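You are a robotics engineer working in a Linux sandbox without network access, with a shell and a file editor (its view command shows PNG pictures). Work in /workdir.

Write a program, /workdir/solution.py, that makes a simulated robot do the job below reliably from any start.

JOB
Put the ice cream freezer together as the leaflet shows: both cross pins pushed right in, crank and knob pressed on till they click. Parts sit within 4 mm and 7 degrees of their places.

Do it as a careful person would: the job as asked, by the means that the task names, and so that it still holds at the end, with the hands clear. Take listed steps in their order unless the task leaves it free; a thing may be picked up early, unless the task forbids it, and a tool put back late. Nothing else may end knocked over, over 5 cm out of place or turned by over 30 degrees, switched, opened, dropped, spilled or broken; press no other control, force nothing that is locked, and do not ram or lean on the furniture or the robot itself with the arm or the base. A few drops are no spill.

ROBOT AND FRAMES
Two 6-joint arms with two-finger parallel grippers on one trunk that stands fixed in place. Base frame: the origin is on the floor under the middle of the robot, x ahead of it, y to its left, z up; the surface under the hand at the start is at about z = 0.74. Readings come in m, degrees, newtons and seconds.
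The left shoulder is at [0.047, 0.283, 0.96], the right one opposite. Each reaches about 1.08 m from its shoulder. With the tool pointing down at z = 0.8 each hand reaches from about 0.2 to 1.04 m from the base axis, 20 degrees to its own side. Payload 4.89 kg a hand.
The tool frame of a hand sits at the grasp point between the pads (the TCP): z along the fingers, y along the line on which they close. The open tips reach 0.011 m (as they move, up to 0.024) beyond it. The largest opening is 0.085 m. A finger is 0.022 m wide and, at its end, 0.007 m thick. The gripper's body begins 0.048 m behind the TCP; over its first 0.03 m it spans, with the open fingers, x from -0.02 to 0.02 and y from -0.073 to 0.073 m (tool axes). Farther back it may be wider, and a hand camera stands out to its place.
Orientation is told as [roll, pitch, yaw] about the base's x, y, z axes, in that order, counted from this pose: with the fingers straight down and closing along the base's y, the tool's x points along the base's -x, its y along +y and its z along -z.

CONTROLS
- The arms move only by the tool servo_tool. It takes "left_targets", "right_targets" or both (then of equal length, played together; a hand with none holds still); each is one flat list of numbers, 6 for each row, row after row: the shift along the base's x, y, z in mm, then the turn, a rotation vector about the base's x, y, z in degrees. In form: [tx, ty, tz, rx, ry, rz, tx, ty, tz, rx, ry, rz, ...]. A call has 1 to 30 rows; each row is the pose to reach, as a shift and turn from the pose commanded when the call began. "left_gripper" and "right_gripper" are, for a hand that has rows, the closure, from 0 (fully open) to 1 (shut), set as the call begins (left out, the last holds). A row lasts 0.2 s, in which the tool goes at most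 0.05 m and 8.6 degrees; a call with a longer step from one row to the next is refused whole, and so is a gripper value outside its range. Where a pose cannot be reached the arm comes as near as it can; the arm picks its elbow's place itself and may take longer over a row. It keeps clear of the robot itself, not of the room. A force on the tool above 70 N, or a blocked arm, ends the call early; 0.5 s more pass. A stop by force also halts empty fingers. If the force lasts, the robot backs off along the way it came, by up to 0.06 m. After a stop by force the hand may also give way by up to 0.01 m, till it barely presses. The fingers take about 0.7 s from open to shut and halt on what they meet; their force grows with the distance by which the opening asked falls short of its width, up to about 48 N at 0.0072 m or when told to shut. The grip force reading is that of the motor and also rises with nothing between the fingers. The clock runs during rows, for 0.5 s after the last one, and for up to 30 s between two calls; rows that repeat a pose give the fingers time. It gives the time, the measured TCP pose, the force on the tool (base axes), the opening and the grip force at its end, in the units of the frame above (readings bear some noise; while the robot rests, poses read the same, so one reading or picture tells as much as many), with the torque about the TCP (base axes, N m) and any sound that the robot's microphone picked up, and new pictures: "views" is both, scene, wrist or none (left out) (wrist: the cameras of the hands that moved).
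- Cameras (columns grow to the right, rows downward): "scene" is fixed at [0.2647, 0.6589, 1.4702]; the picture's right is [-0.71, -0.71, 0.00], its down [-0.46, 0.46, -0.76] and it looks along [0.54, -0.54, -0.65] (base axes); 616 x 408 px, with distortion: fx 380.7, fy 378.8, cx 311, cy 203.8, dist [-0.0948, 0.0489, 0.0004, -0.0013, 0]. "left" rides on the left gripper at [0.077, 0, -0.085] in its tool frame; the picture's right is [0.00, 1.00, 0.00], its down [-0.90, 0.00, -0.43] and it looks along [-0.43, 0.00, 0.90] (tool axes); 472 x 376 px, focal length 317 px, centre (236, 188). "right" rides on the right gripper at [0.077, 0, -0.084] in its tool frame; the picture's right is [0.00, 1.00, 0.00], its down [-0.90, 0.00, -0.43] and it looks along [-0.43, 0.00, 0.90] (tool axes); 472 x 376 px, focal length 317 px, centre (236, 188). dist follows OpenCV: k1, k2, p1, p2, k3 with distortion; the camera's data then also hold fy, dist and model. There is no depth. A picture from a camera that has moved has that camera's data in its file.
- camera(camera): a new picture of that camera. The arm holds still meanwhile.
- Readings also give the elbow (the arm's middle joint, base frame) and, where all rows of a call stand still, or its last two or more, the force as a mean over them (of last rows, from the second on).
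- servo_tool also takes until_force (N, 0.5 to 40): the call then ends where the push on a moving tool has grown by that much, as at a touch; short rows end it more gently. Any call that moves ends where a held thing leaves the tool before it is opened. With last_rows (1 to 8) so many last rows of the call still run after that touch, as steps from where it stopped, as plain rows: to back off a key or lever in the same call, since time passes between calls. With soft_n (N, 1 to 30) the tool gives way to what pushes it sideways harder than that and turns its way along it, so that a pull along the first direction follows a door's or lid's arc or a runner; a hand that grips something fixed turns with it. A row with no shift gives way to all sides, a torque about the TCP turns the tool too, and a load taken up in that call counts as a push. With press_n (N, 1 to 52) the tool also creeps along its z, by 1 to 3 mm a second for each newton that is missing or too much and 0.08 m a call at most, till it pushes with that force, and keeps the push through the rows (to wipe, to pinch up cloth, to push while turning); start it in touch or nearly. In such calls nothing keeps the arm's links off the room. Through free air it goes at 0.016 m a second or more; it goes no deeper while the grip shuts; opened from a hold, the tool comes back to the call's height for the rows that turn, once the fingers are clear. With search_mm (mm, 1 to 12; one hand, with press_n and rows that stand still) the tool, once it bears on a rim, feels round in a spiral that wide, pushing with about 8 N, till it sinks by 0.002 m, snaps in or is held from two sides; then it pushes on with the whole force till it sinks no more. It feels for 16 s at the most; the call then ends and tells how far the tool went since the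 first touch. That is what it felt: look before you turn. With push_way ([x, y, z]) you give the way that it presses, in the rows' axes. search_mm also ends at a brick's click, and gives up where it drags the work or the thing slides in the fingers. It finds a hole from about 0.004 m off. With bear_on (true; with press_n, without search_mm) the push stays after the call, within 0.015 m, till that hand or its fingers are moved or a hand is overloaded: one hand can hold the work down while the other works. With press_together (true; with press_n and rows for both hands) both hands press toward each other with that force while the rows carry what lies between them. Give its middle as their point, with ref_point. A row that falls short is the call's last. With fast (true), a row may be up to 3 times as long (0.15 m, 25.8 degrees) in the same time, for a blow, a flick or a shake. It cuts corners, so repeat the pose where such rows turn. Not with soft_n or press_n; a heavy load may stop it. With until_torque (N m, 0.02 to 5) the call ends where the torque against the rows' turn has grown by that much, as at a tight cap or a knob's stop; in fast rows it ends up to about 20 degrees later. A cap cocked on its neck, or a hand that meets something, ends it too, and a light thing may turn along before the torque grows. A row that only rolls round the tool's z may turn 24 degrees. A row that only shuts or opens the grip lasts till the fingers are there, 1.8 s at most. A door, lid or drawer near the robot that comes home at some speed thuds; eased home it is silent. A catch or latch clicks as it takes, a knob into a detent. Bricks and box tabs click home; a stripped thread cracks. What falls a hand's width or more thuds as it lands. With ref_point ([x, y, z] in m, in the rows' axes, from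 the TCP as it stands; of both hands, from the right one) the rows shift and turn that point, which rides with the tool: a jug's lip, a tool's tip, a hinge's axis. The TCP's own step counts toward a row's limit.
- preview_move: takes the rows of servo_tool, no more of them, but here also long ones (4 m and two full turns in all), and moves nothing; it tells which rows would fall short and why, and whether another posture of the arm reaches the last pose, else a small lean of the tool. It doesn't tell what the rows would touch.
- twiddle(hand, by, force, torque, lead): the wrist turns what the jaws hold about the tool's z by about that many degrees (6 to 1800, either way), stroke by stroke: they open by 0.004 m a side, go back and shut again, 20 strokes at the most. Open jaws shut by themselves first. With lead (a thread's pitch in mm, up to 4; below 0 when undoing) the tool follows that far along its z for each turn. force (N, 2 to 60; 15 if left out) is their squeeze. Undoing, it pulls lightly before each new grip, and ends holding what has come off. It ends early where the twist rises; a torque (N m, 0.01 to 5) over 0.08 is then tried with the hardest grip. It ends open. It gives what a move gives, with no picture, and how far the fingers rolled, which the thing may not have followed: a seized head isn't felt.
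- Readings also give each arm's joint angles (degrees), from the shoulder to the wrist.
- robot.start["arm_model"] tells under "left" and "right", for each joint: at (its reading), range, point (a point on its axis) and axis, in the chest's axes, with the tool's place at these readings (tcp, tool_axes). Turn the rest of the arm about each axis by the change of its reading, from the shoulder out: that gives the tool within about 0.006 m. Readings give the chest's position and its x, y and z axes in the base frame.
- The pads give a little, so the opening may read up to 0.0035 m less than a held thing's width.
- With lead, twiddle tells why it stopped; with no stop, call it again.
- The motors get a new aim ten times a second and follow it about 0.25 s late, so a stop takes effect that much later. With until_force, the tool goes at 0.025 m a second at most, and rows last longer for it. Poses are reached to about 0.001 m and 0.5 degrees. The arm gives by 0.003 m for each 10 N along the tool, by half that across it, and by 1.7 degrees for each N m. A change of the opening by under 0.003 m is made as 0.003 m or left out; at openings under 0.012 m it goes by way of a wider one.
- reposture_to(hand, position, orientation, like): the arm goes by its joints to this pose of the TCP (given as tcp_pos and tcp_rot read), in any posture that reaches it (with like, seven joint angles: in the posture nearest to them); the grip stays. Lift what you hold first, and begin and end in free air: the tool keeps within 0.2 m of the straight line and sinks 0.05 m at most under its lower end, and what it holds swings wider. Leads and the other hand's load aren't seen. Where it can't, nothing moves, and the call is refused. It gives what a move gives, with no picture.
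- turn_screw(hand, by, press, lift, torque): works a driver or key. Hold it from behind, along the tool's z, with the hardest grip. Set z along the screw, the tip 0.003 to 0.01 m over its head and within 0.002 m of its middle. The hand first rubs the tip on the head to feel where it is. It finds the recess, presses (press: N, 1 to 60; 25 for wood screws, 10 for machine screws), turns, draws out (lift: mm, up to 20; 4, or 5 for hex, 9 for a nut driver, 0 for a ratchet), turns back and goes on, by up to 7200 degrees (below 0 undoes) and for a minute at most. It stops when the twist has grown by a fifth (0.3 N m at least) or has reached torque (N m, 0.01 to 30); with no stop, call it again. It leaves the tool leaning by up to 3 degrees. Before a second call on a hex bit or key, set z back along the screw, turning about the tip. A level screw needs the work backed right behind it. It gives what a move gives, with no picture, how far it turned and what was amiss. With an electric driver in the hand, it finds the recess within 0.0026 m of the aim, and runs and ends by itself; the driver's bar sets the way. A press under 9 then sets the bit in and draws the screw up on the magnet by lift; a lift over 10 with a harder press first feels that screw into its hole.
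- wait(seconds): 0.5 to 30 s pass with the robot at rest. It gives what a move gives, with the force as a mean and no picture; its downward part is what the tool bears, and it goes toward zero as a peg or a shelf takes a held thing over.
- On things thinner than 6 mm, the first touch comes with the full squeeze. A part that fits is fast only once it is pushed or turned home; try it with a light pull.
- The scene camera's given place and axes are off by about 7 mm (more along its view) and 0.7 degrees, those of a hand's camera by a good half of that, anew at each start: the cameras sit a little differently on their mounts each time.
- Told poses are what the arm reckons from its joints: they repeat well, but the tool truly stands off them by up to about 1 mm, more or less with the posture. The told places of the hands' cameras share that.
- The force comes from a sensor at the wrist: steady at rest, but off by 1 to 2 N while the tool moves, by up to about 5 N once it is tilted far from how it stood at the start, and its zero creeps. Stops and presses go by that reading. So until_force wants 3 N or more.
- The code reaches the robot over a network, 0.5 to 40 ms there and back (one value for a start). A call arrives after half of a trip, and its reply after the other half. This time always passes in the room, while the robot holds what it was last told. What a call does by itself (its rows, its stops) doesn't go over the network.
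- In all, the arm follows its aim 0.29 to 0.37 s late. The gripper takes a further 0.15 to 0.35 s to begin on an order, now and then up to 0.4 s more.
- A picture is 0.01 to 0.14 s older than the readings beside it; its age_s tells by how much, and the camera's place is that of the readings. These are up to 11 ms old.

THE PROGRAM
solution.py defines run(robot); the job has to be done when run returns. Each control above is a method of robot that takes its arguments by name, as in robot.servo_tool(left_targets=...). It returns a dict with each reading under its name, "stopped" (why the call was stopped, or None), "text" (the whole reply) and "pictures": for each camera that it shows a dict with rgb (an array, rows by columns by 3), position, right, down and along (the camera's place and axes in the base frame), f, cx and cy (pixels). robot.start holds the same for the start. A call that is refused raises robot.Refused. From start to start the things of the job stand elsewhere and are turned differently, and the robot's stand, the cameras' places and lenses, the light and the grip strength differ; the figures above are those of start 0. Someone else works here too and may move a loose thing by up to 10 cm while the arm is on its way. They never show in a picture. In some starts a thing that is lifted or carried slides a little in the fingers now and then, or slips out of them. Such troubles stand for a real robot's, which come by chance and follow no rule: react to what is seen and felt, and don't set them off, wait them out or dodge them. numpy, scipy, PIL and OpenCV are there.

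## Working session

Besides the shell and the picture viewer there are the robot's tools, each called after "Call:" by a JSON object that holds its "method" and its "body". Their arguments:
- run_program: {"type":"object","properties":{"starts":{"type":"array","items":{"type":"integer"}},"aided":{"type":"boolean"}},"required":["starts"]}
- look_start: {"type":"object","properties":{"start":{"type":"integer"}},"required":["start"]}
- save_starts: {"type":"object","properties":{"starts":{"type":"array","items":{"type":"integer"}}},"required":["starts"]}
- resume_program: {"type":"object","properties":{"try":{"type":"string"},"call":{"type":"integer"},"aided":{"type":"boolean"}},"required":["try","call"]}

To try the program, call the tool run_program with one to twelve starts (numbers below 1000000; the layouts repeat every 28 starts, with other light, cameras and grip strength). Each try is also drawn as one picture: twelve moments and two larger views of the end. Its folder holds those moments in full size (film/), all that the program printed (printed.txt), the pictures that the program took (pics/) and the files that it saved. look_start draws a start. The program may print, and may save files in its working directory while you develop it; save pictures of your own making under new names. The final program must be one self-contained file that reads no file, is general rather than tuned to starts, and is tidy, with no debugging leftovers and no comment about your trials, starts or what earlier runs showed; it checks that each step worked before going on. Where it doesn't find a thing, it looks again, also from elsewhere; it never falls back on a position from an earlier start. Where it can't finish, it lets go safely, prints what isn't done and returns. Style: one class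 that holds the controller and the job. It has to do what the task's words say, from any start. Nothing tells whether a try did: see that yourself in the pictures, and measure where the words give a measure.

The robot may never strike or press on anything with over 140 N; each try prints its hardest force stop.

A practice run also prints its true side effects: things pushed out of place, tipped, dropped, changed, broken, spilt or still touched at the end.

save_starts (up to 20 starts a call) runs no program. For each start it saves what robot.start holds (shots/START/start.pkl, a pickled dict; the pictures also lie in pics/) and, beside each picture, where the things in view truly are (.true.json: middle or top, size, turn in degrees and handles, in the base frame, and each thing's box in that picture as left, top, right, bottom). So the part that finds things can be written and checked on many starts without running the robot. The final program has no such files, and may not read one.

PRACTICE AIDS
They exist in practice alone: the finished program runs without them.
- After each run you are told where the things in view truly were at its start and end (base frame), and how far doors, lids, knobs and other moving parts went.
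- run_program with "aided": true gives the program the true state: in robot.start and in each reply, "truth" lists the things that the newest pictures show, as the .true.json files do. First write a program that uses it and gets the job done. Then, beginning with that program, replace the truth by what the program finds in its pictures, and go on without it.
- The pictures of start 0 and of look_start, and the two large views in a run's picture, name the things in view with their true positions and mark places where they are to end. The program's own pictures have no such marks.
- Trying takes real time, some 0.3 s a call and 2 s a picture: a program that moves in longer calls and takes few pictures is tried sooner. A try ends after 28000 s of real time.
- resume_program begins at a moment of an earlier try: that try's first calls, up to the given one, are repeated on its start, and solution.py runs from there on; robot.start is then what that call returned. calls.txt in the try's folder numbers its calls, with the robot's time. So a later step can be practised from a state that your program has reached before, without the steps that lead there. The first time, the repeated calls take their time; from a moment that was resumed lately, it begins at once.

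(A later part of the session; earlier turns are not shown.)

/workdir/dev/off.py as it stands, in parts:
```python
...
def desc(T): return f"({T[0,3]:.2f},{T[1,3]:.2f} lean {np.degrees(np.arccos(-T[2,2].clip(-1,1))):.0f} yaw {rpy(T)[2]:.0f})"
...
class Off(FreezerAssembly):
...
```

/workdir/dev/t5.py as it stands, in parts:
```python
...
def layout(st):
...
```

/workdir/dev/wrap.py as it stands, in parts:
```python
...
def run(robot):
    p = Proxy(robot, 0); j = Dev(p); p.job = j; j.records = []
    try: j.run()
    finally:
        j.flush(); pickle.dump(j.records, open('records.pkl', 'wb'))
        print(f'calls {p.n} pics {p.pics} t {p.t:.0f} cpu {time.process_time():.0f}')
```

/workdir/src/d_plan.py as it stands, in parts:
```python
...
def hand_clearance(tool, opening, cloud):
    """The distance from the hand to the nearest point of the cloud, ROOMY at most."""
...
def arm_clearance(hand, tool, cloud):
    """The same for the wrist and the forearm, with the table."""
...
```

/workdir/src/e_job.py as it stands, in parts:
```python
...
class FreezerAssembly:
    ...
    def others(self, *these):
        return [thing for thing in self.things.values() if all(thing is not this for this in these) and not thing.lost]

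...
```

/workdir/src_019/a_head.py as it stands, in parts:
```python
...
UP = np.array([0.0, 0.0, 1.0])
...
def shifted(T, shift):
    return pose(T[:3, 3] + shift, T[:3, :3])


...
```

Call:
{"method": "run_program", "body": {"starts": [0,1,2,4], "aided": true}}

```text
start 0: the program ran to its end; ended at 665 s after 332 calls; force stops 0; side effects: none; picture: runs/023_start0/film.png
truly, at the start (base frame, m): ice cream freezer tub middle [1.026, 0.148, 0.828], turned 56.0 degrees; cream can middle [0.715, 0.322, 0.798], turned -132.0 degrees; freezer dasher middle [0.758, 0.118, 0.831], turned -166.0 degrees; beech paddle middle [0.909, 0.378, 0.804], turned -80.0 degrees; beech paddle middle [0.965, 0.388, 0.804], turned -80.0 degrees; can lid middle [0.67, 0.475, 0.756], turned 10.0 degrees; crank frame middle [0.923, -0.14, 0.752], turned -99.0 degrees; cross pin middle [0.688, -0.102, 0.748], turned -168.0 degrees; cross pin middle [0.811, -0.056, 0.748], turned 111.0 degrees; freezer crank middle [0.845, -0.241, 0.752], turned 97.0 degrees; crank knob middle [0.779, -0.315, 0.753], turned 3.0 degrees
truly, at the end (base frame, m): ice cream freezer tub middle [0.732, 0.081, 0.828], turned -90.0 degrees; cream can middle [0.732, 0.081, 0.812], turned -173.0 degrees; freezer dasher middle [0.732, 0.08, 0.849], turned -88.0 degrees; can lid middle [0.732, 0.08, 0.878], turned -30.0 degrees; crank frame middle [0.732, 0.08, 0.91], turned -90.0 degrees; cross pin middle [0.72, -0.007, 0.906], turned -91.0 degrees; freezer crank middle [0.732, 0.048, 0.939], turned -90.0 degrees; crank knob middle [0.733, 0.014, 0.954], turned -60.0 degrees
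calls 332 pics 117 t 665 cpu 105

start 1: the program ran to its end; ended at 661 s after 341 calls; force stops 0; side effects: none; picture: runs/023_start1/film.png
truly, at the start (base frame, m): ice cream freezer tub middle [0.774, 0.009, 0.828], turned 12.0 degrees; cream can middle [0.862, 0.207, 0.798], turned 177.0 degrees; freezer dasher middle [0.964, 0.137, 0.831], turned 101.0 degrees; beech paddle middle [0.813, 0.362, 0.804], turned -59.0 degrees; beech paddle middle [0.861, 0.39, 0.804], turned -59.0 degrees; can lid middle [0.681, 0.336, 0.756], turned -36.0 degrees; crank frame middle [0.884, -0.317, 0.752], turned -102.0 degrees; cross pin middle [0.663, -0.154, 0.748], turned 80.0 degrees; cross pin middle [0.697, -0.223, 0.748], turned 127.0 degrees; freezer crank middle [0.775, -0.163, 0.752], turned -109.0 degrees; crank knob middle [0.742, -0.388, 0.753], turned -130.0 degrees
truly, at the end (base frame, m): ice cream freezer tub middle [0.71, 0.05, 0.828], turned -90.0 degrees; cream can middle [0.71, 0.05, 0.812], turned 135.0 degrees; freezer dasher middle [0.71, 0.05, 0.849], turned 91.0 degrees; can lid middle [0.71, 0.05, 0.878], turned -74.0 degrees; crank frame middle [0.71, 0.05, 0.91], turned -90.0 degrees; cross pin middle [0.698, -0.038, 0.906], turned -90.0 degrees; cross pin middle [0.698, 0.138, 0.906], turned -90.0 degrees; freezer crank middle [0.711, 0.018, 0.939], turned -89.0 degrees; crank knob middle [0.711, -0.016, 0.954], turned -147.0 degrees
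Trying again: the frame slipped out
Trying again: no clear way there
calls 341 pics 122 t 661 cpu 107

start 2: the program ran to its end; ended at 619 s after 324 calls; force stops 0; side effects: none; picture: runs/023_start2/film.png
truly, at the start (base frame, m): ice cream freezer tub middle [0.781, -0.045, 0.828], turned 5.0 degrees; cream can middle [0.694, 0.138, 0.798], turned -18.0 degrees; freezer dasher middle [0.994, 0.055, 0.831], turned -3.0 degrees; beech paddle middle [0.83, 0.33, 0.804], turned -84.0 degrees; beech paddle middle [0.886, 0.336, 0.804], turned -84.0 degrees; can lid middle [0.719, 0.355, 0.756], turned 112.0 degrees; crank frame middle [0.851, -0.392, 0.752], turned 7.0 degrees; cross pin middle [0.745, -0.177, 0.748], turned -64.0 degrees; cross pin middle [0.644, -0.2, 0.748], turned 61.0 degrees; freezer crank middle [0.866, -0.274, 0.756], turned -109.0 degrees; crank knob middle [0.667, -0.333, 0.753], turned 172.0 degrees
truly, at the end (base frame, m): ice cream freezer tub middle [0.732, 0.041, 0.828], turned -90.0 degrees; cream can middle [0.732, 0.041, 0.812], turned -53.0 degrees; freezer dasher middle [0.731, 0.04, 0.849], turned 90.0 degrees; can lid middle [0.731, 0.041, 0.878], turned 45.0 degrees; crank frame middle [0.731, 0.04, 0.91], turned 90.0 degrees; cross pin middle [0.719, -0.047, 0.906], turned -90.0 degrees; cross pin middle [0.72, 0.129, 0.906], turned -89.0 degrees; freezer crank middle [0.731, 0.008, 0.939], turned -90.0 degrees; crank knob middle [0.731, -0.026, 0.954], turned -157.0 degrees
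Trying again: the dasher slipped out
Trying again: the lid slipped out
calls 324 pics 116 t 619 cpu 102

start 4: the program ran to its end; ended at 622 s after 311 calls; force stops 0; side effects: none; picture: runs/023_start4/film.png
truly, at the start (base frame, m): ice cream freezer tub middle [0.762, 0.039, 0.828], turned 91.0 degrees; cream can middle [0.72, 0.247, 0.798], turned 1.0 degrees; freezer dasher middle [0.932, 0.229, 0.831], turned 160.0 degrees; beech paddle middle [0.918, 0.355, 0.804], turned -82.0 degrees; beech paddle middle [0.974, 0.363, 0.804], turned -82.0 degrees; can lid middle [0.764, 0.446, 0.756], turned 64.0 degrees; crank frame middle [0.861, -0.328, 0.752], turned 83.0 degrees; cross pin middle [0.738, -0.109, 0.748], turned -88.0 degrees; cross pin middle [0.747, -0.166, 0.748], turned 169.0 degrees; freezer crank middle [0.833, -0.164, 0.752], turned 138.0 degrees; crank knob middle [0.686, -0.275, 0.753], turned -84.0 degrees; paddle holder middle [0.946, 0.359, 0.758], turned -82.0 degrees
truly, at the end (base frame, m): ice cream freezer tub middle [0.75, 0.071, 0.828], turned -89.0 degrees; cream can middle [0.75, 0.071, 0.812], turned -22.0 degrees; freezer dasher middle [0.75, 0.071, 0.849], turned 90.0 degrees; can lid middle [0.75, 0.071, 0.878], turned 15.0 degrees; crank frame middle [0.75, 0.07, 0.91], turned 91.0 degrees; cross pin middle [0.737, 0.159, 0.906], turned -90.0 degrees; cross pin middle [0.739, -0.017, 0.906], turned -89.0 degrees; freezer crank middle [0.751, 0.039, 0.939], turned -89.0 degrees; crank knob middle [0.751, 0.005, 0.954], turned -151.0 degrees
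calls 311 pics 111 t 622 cpu 123
```

```bash
cd /workdir/dev; V=1 OMP_NUM_THREADS=1 python t5.py 3 6 | cut -c1-2500
```

```text
Trying again: no clear way there
Trying again: no clear way there
Trying again: no clear way there
Trying again: no clear way there
Trying again: no clear way there
Trying again: no clear way there
Trying again: no clear way there
Trying again: no clear way there
Trying again: no clear way there
Stopped, because too many attempts. Not fitted: pin 1, pin 2, crank, knob.
3 15s rows 768 site[0.75 0.06]['dasher'] dasher[l0 3.4](0.73,0.10 lean 0 yaw -16)(0.75,0.53 lean 0 yaw 15) site[0.75 0.06] tub[l0 -0.1](0.88,0.09 lean 5 yaw 41)(0.81,0.12 lean 5 yaw -45) site[0.75 0.06] can[l0 -0.3](0.70,0.29 lean 0 yaw 3)(0.75,0.06 lean 0 yaw -45) dasher[l0 -0.2](0.75,0.53 lean 0 yaw -15)(0.75,0.06 lean 0 yaw 15) paddle 1[l0 1.7](0.85,0.32 lean 30 yaw 11)(0.74,0.04 lean 30 yaw -0) paddle 2[l0 1.7](0.90,0.33 lean 30 yaw 11)(0.74,0.08 lean 30 yaw -0) lid[l0 0.0](0.94,0.20 lean 10 yaw 1)(0.75,0.06 lean 10 yaw -30) frame[r0 0.4](0.94,-0.38 lean 0 yaw 69)(0.75,0.06 lean 0 yaw 90) pin 1[l0 2.9](0.67,-0.07 lean 10 yaw -73)(0.72,0.15 lean 10 yaw 0) pin 1[l0 3.0](0.67,-0.07 lean 10 yaw -73)(0.72,0.15 lean 10 yaw 0) pin 1[l0 2.9](0.67,-0.07 lean 10 yaw -73)(0.72,0.15 lean 10 yaw 0) pin 1[l0 4.1](0.67,-0.07 lean 10 yaw -73)(0.72,0.15 lean 10 yaw 0) pin 1[l0 3.1](0.67,-0.07 lean 10 yaw -73)(0.72,0.15 lean 10 yaw 0) pin 1[l0 4.3](0.67,-0.07 lean 10 yaw -73)(0.72,0.15 lean 10 yaw 0) pin 1[l0 5.2](0.67,-0.07 lean 10 yaw -73)(0.72,0.15 lean 10 yaw 0) pin 1[l0 4.4](0.67,-0.07 lean 10 yaw -73)(0.72,0.15 lean 10 yaw 0) pin 1[l0 5.3](0.67,-0.07 lean 10 yaw -73)(0.72,0.15 lean 10 yaw 0)
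Trying again: no clear way there
Trying again: no clear way there
Trying again: no clear way there
6 10s rows 1210 site[0.73 0.05] tub[l0 0.3](0.79,0.11 lean 5 yaw 38)(0.81,0.08 lean 5 yaw -68) site[0.73 0.05] can[l0 -0.3](0.77,0.23 lean 0 yaw 11)(0.73,0.05 lean 0 yaw -45) dasher[l0 0.8](0.99,0.31 lean 20 yaw -29)(0.73,0.05 lean 20 yaw 30) paddle 1[l0 1.7](0.83,0.34 lean 30 yaw -9)(0.72,0.07 lean 30 yaw 0) paddle 2[l0 1.7](0.89,0.34 lean 30 yaw -9)(0.72,0.03 lean 30 yaw 0) lid[l0 -0.2](0.71,0.35 lean 0 yaw 1)(0.73,0.05 lean 0 yaw -30) frame[r0 0.4](0.82,-0.40 lean 0 yaw -84)(0.73,0.05 lean 0 yaw 90) pin 1[r0 2.8](0.67,-0.11 lean 0 yaw -48)(0.69,0.14 lean 0 yaw 0) pin 1[r0 2.9](0.67,-0.11 lean 0 yaw -48)(0.69,0.14 lean 0 yaw 0) pin 1[l0 3.1](0.67,-0.11 lean 0 yaw -48)(0.69,0.14 lean 0 yaw 0) pin 1[l0 2.6](0.67,-0.12 lean 10 yaw -48)(0.70,0.14 lean 10 yaw 0) pin 2[r0 1.9](0.75,-0.31 lean 0 yaw 94)(0.69,-0.04 lean 0 yaw 0) crank[r1 15.1](0.83,-0.20 lean 20 yaw -149)(0.77,-0.22 lean 70 yaw -60) crank[r0 0.7](0.76,-0.21 lean 0 yaw 30)(0.73,0.05 lean 0 yaw 90) knob[r0 4.2](0.69,-0.34 lean 45 yaw 104)(0.72,-0.02 lean 40 yaw 15)
```

View /workdir/runs/023_start0/film.png

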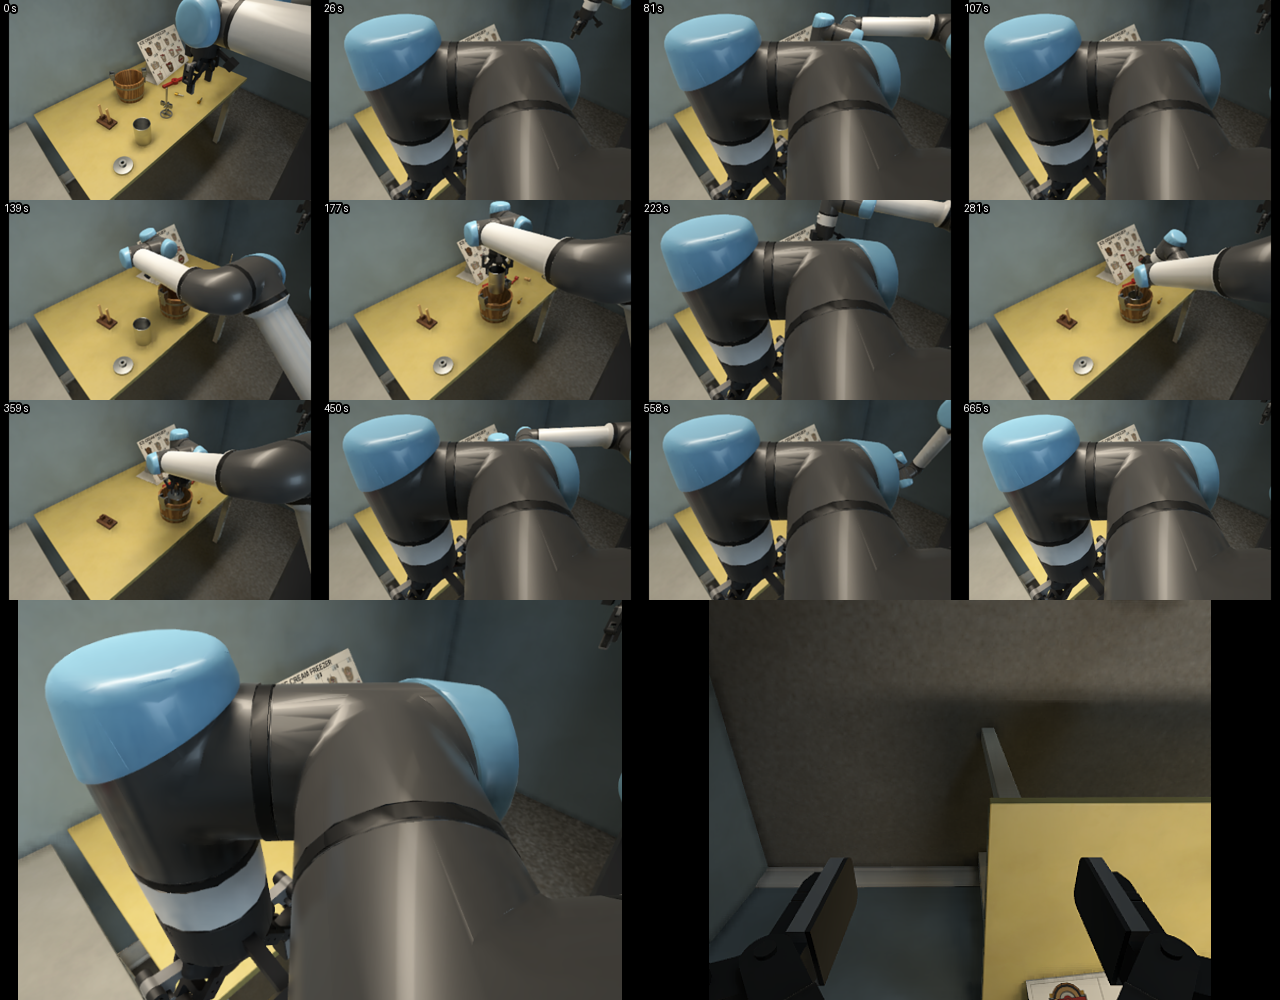

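```bash
cd /workdir; for s in 0 1 2 4; do echo == $s; grep -E "seated|insert|pressed|align|!!!!|label" runs/023_start$s/log.txt | cut -c1-110; done
```

```text
== 0
22 label 0.80
60 label 0.45
79 insert can 0.67
82 seated can 0.94 1.00 0.52 | err [-0.5 -0.4 -0.1] y-173 t0 z754
82 seated can 0.94 1.00 0.54 | err [-0.5 -0.3 -0.1] y-173 t0 z754
101 insert dasher 1.03
104 seated dasher 0.72 0.64 0.43 | err [0.9 0.5 -0.0] y-90 t0 z758
104 seated dasher 0.72 0.64 0.48 | err [0.9 0.5 0.0] y-90 t0 z758
104 align dasher -0.02
124 insert paddle 1 48.18
127 seated paddle 1 1.00 0.50 -0.70 | err [-0.4 -0.6 -0.3] y-89 t1 z763
127 seated paddle 1 1.00 0.50 -0.60 | err [-0.5 -0.6 -0.2] y-89 t1 z763
127 align dasher 0.67
145 insert paddle 2 48.60
148 seated paddle 2 1.00 0.50 -1.16 | err [-0.5 -1.0 -1.0] y-89 t1 z763
148 seated paddle 2 1.00 0.50 -0.96 | err [-0.7 -1.0 -0.8] y-89 t1 z763
148 align dasher 1.03
167 insert lid -0.53
170 seated lid 0.91 0.80 -0.65 | err [0.3 -0.5 -0.9] y-31 t0 z862
170 seated lid 0.91 0.80 -0.69 | err [0.3 -0.5 -0.9] y-31 t0 z862
190 insert frame 1.34
193 seated frame 0.68 0.83 2.81 | err [1.1 -0.8 2.1] y-90 t0 z898
193 seated frame 0.68 0.83 3.02 | err [1.1 -0.9 2.3] y-90 t0 z898
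215 insert pin 1 -0.37
218 seated pin 1 0.95 0.35 -0.63 | err [1.7 1.0 0.1] y-90 t2 z897
218 seated pin 1 0.95 0.35 -0.63 | err [1.7 1.0 0.1] y-90 t2 z897
237 insert pin 2 -0.67
240 seated pin 2 0.95 0.35 -1.16 | err [1.2 1.4 0.2] y-91 t2 z896
240 seated pin 2 0.95 0.35 -1.18 | err [1.2 1.4 0.2] y-91 t2 z896
293 insert crank 3.26
296 seated crank 0.67 1.07 1.69 | err [0.8 0.1 -0.7] y-90 t0 z924
296 seated crank 0.68 1.07 1.74 | err [0.8 0.1 -0.7] y-90 t0 z924
301 pressed crank -0.35 True
303 seated crank 0.82 0.74 0.58 | err [0.4 -0.0 0.2] y-90 t0 z923
303 seated crank 0.82 0.74 0.61 | err [0.4 -0.0 0.2] y-90 t0 z923
303 align crank -0.70
322 insert knob 4.35
325 seated knob 0.89 1.00 3.11 | err [1.2 -0.6 1.5] y-60 t0 z933
325 seated knob 0.93 1.00 4.30 | err [1.4 -1.0 2.7] y-60 t0 z933
328 pressed knob -0.44 True
330 seated knob 0.95 0.80 2.70 | err [-1.4 -0.5 3.1] y-60 t0 z932
330 seated knob 0.93 0.81 3.84 | err [-1.8 -0.8 4.3] y-60 t0 z932
330 align crank 2.57
== 1
22 label 1.18
42 label 0.45
63 insert can 0.75
66 seated can 0.92 1.00 0.32 | err [0.5 1.3 0.4] y135 t0 z754
66 seated can 0.92 1.00 0.32 | err [0.5 1.3 0.4] y135 t0 z754
84 insert dasher 2.75
87 seated dasher 0.81 0.54 -0.20 | err [1.2 0.8 -0.0] y90 t0 z758
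87 seated dasher 0.81 0.54 -0.12 | err [1.2 0.8 0.1] y90 t0 z758
87 align dasher 0.00
105 insert paddle 1 48.43
108 seated paddle 1 1.00 0.50 -0.39 | err [1.3 0.5 -0.4] y-90 t0 z763
108 seated paddle 1 1.00 0.50 -0.39 | err [1.3 0.5 -0.4] y-90 t0 z763
108 align dasher 0.69
126 insert paddle 2 48.21
129 seated paddle 2 1.00 0.56 0.37 | err [0.3 -0.3 0.4] y-90 t1 z763
129 seated paddle 2 1.00 0.56 0.34 | err [0.3 -0.4 0.4] y-90 t1 z763
129 align dasher -1.68
148 insert lid -0.91
151 seated lid 0.92 0.84 -1.34 | err [0.6 0.2 -1.0] y-75 t0 z862
151 seated lid 0.92 0.84 -1.37 | err [0.6 0.2 -1.0] y-75 t0 z862
165 !!!! RuntimeError('the frame slipped out')
184 insert frame 1.73
187 seated frame 0.57 0.88 1.82 | err [-0.5 -0.2 0.6] y-90 t0 z898
187 seated frame 0.57 0.88 1.85 | err [-0.5 -0.2 0.7] y-90 t0 z898
206 insert pin 1 -0.02
209 seated pin 1 0.92 0.35 -0.61 | err [0.8 1.0 0.1] y-90 t2 z897
209 seated pin 1 0.93 0.35 -0.61 | err [0.8 1.0 0.1] y-90 t2 z897
229 insert pin 2 -0.66
232 seated pin 2 0.97 0.66 0.03 | err [-1.1 -0.5 -0.4] y-90 t2 z897
232 seated pin 2 0.97 0.66 0.03 | err [-1.1 -0.5 -0.4] y-90 t2 z897
235 !!!! RuntimeError('no clear way there')
295 insert crank 2.25
298 seated crank 0.69 1.00 1.76 | err [0.4 0.2 -0.2] y-90 t0 z924
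298 seated crank 0.69 1.00 1.76 | err [0.4 0.2 -0.2] y-90 t0 z924
304 pressed crank -1.32 True
306 seated crank 0.85 0.74 0.50 | err [0.8 -0.0 -0.5] y-90 t0 z923
306 seated crank 0.86 0.74 0.50 | err [0.8 -0.0 -0.5] y-90 t0 z923
306 align crank -0.38
324 insert knob 22.96
330 insert knob 2.23
333 seated knob 0.99 1.00 2.22 | err [-1.8 -1.2 -0.3] y-147 t0 z933
333 seated knob 0.99 0.99 2.39 | err [-2.0 -1.3 -0.1] y-147 t0 z933
337 pressed knob -0.72 True
339 seated knob 0.76 0.76 2.20 | err [-1.3 -0.4 1.7] y-147 t0 z932
339 seated knob 0.77 0.76 2.28 | err [-1.3 -0.4 1.8] y-147 t0 z932
339 align crank 1.24
== 2
22 label 1.21
60 label 0.44
79 insert can 0.88
82 seated can 0.86 0.99 0.64 | err [-0.8 -0.6 0.2] y-53 t0 z754
82 seated can 0.86 0.99 0.71 | err [-0.8 -0.5 0.3] y-53 t0 z754
94 !!!! RuntimeError('the dasher slipped out')
115 insert dasher 0.86
118 seated dasher 0.78 0.41 0.24 | err [-1.1 -0.1 0.2] y90 t0 z758
118 seated dasher 0.78 0.41 0.50 | err [-1.2 -0.4 0.4] y90 t0 z758
118 align dasher 0.51
136 insert paddle 1 47.79
139 seated paddle 1 0.91 0.50 -1.56 | err [-0.8 -0.7 -1.1] y-90 t1 z763
139 seated paddle 1 0.90 0.50 -1.45 | err [-0.9 -0.7 -1.0] y-90 t1 z763
139 align dasher 0.66
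157 insert paddle 2 48.30
160 seated paddle 2 0.63 0.56 -0.57 | err [-0.9 -0.1 -0.3] y-90 t1 z763
160 seated paddle 2 0.63 0.56 -0.42 | err [-1.0 -0.1 -0.1] y-90 t1 z763
160 align dasher 0.49
173 !!!! RuntimeError('the lid slipped out')
197 insert lid 0.25
200 seated lid 0.88 0.80 -0.06 | err [-0.4 -1.2 -0.1] y44 t0 z862
200 seated lid 0.88 0.80 -0.07 | err [-0.4 -1.2 -0.1] y44 t0 z862
220 insert frame 1.67
223 seated frame 0.55 0.86 1.12 | err [0.3 -0.4 0.7] y90 t0 z898
223 seated frame 0.55 0.86 1.11 | err [0.3 -0.4 0.7] y90 t0 z898
241 insert pin 1 -0.30
244 seated pin 1 0.98 0.65 0.43 | err [-0.8 0.2 0.4] y-90 t2 z896
244 seated pin 1 0.98 0.65 0.43 | err [-0.8 0.2 0.4] y-90 t2 z896
263 insert pin 2 0.22
266 seated pin 2 0.99 0.65 0.66 | err [-0.6 0.5 -0.0] y-90 t2 z896
266 seated pin 2 0.99 0.65 0.66 | err [-0.6 0.5 -0.0] y-90 t2 z896
285 insert crank 1.88
288 seated crank 0.78 0.96 2.08 | err [0.6 0.5 -0.2] y-90 t0 z924
288 seated crank 0.76 0.96 2.01 | err [0.7 0.6 -0.3] y-90 t0 z924
294 pressed crank -1.07 True
296 seated crank 0.90 0.79 0.60 | err [0.1 -0.0 0.3] y-90 t0 z923
296 seated crank 0.90 0.79 0.63 | err [0.0 -0.0 0.3] y-90 t0 z923
296 align crank 0.25
315 insert knob 1.07
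318 seated knob 0.99 0.99 1.76 | err [-1.1 -0.3 0.2] y-157 t0 z933
318 seated knob 1.00 0.99 2.01 | err [-1.5 -0.4 0.4] y-157 t0 z933
320 pressed knob 0.04 True
322 seated knob 0.95 0.83 1.82 | err [-0.7 0.0 2.2] y-157 t0 z932
322 seated knob 0.94 0.82 1.85 | err [-0.7 0.0 2.3] y-157 t0 z932
322 align crank 0.12
== 4
22 label 0.52
44 label 0.44
65 insert can 0.52
68 seated can 0.93 1.00 0.53 | err [-0.9 -0.4 0.1] y-22 t0 z754
68 seated can 0.93 1.00 0.56 | err [-0.9 -0.4 0.1] y-22 t0 z754
86 insert dasher 1.26
89 seated dasher 0.81 0.63 0.42 | err [-1.3 0.2 -0.0] y91 t0 z758
89 seated dasher 0.81 0.63 0.16 | err [-1.2 0.1 -0.3] y91 t0 z758
89 align dasher 0.72
107 insert paddle 1 46.74
110 seated paddle 1 0.78 0.50 -1.48 | err [1.5 -1.6 -2.0] y-90 t1 z763
110 seated paddle 1 0.78 0.50 -1.36 | err [1.3 -1.6 -1.9] y-90 t1 z763
110 align dasher -0.04
128 insert paddle 2 47.83
131 seated paddle 2 0.82 0.56 0.03 | err [-0.1 -0.9 -0.5] y-91 t1 z763
131 seated paddle 2 0.82 0.56 0.19 | err [-0.3 -1.0 -0.3] y-91 t1 z763
131 align dasher -1.20
150 insert lid 0.01
153 seated lid 0.89 0.85 -0.19 | err [-0.8 -0.5 -0.6] y15 t0 z862
153 seated lid 0.88 0.85 -0.20 | err [-0.8 -0.5 -0.6] y15 t0 z862
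173 insert frame 1.10
176 seated frame 0.56 0.88 1.66 | err [-0.0 -1.4 1.0] y91 t0 z898
176 seated frame 0.56 0.88 1.71 | err [-0.0 -1.4 1.1] y91 t0 z898
195 insert pin 1 -0.29
198 seated pin 1 0.97 0.66 0.63 | err [-0.3 -0.4 0.3] y-90 t2 z897
198 seated pin 1 0.97 0.66 0.64 | err [-0.3 -0.4 0.3] y-90 t2 z897
217 insert pin 2 -0.02
220 seated pin 2 0.97 0.65 0.51 | err [-0.4 -0.7 -0.1] y-89 t2 z897
220 seated pin 2 0.97 0.65 0.51 | err [-0.4 -0.6 -0.1] y-89 t2 z897
272 insert crank 1.66
275 seated crank 0.66 1.00 2.56 | err [-0.4 -0.4 1.1] y-89 t0 z924
275 seated crank 0.66 1.00 2.35 | err [-0.4 -0.3 0.9] y-89 t0 z924
281 pressed crank -1.00 True
283 seated crank 0.87 0.76 1.04 | err [-0.9 -0.7 0.6] y-89 t0 z923
283 seated crank 0.87 0.76 1.09 | err [-0.9 -0.7 0.7] y-89 t0 z923
283 align crank 0.07
302 insert knob 0.97
305 seated knob 0.99 1.00 1.67 | err [-1.6 -0.7 0.2] y-151 t0 z933
305 seated knob 0.99 0.99 1.80 | err [-1.9 -0.9 0.4] y-151 t0 z933
307 pressed knob -0.19 True
309 seated knob 0.95 0.81 2.22 | err [-1.4 -1.0 2.8] y-151 t0 z932
309 seated knob 0.95 0.81 2.33 | err [-1.4 -1.0 2.9] y-151 t0 z932
309 align crank 0.36
```

```bash
cd /workdir; sed -n '/^232 seated pin 2/,/^245/p' runs/023_start1/log.txt | cut -c1-170 | head -30; cd dev; cat > t6.py <<'EOF'
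from t5 import *
j=layout(3)
orig=Off.route
def route(s,target,opening):
    try: return orig(s,target,opening)
    except RuntimeError:
        cloud=s.cloud(s.others(s.load))
        for nm,T in (('start',s.aim),('target',target)):
            print(nm,desc(T),[ (round(1000*hand_clearance(shifted(T,UP*z),opening,cloud),1),round(1000*arm_clearance(s.hand,shifted(T,UP*z),cloud))) for z in np.arange(0,0.2,0.02)])
        sys.exit()
Off.route=route
j.run()
EOF
OMP_NUM_THREADS=1 python t6.py
```

```text
232 seated pin 2 0.97 0.66 0.03 | err [-1.1 -0.5 -0.4] y-90 t2 z897
232 seated pin 2 0.97 0.66 0.03 | err [-1.1 -0.5 -0.4] y-90 t2 z897
232 ===== install crank call 232 cpu 92.56
232 plan crank 1 15.60 right <772 -128 771 lean20 yaw-20> <767 -220 770 lean70 yaw-60>
   [233] r5 g0.00 p 752.1 -122.5 984.3 r 1 -20 -20 F 0 -0 0 w85.3  
   [234] r3 u12 g0.00 p 751.9 -122.3 927.3 r 2 -20 -20 F 0 -1 0 w85.3  
235 track crank 0.82 1.00 [-1.1 -0.1 0.2 0.2 -0.1 0.9] | err [-0.6 -2.3 0.6] y-109 t87 z738
235 !!!! RuntimeError('no clear way there')
235 plan crank 2 16.21 right <780 -132 769 lean10 yaw-19> <726 -188 769 lean10 yaw0>
   [236] r8 g0.00 p 788.5 -136.7 928.3 r 1 10 -18 F -0 0 0 w85.3  
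237 track crank 0.88 1.01 [0.5 0.2 0.1 -0.1 -0.0 -0.0] | err [-0.1 -2.2 0.7] y-109 t87 z738
   [238] r2 g0.51 p 789.4 -136.2 928.2 r 1 10 -18 F -1 0 0 w41.8  
   [239] r4 u12 g0.51 p 789.3 -136.0 828.1 r 1 10 -18 F -1 0 0 w41.8  
240 track crank 0.76 0.96 [-0.1 -0.5 -0.1 0.1 0.0 0.1] | err [-0.1 -2.7 0.6] y-109 t87 z738
240 track crank 0.81 1.97 [0.0 0.2 0.0 -0.0 -0.0 0.0] | err [-0.1 -2.5 0.6] y-109 t87 z738
   [241] r6 u5 p 780.1 -131.7 769.1 r 2 10 -19 F -0 0 0 w41.8  
   [242] r4 g1.00 p 780.1 -131.8 769.1 r 2 10 -19 F -0 0 0 w25.6  
242 closed 25.60 25.40
243 gripped 0.67 [0.6 -0.3 -0.3 0.4 0.4 -0.2]
   [244] r5  p 779.9 -131.8 799.1 r 2 10 -19 F -1 0 -0 w25.6  
245 load crank 0.74 | err [1.3 -2.8 0.2] y-109 t87 z768
start (0.68,-0.08 lean 10 yaw -73) [(np.float64(14.9), 25), (np.float64(25.0), 25), (np.float64(25.0), 25), (np.float64(25.0), 25), (np.float64(25.0), 25), (np.float64(25.0), 25), (np.float64(25.0), 25), (np.float64(25.0), 25), (np.float64(25.0), 25), (np.float64(25.0), 25)]
target (0.68,-0.08 lean 10 yaw -73) [(np.float64(12.2), 25), (np.float64(7.9), 25), (np.float64(7.0), 25), (np.float64(11.6), 25), (np.float64(12.2), 25), (np.float64(14.9), 25), (np.float64(25.0), 25), (np.float64(25.0), 25), (np.float64(25.0), 25), (np.float64(25.0), 25)]
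```

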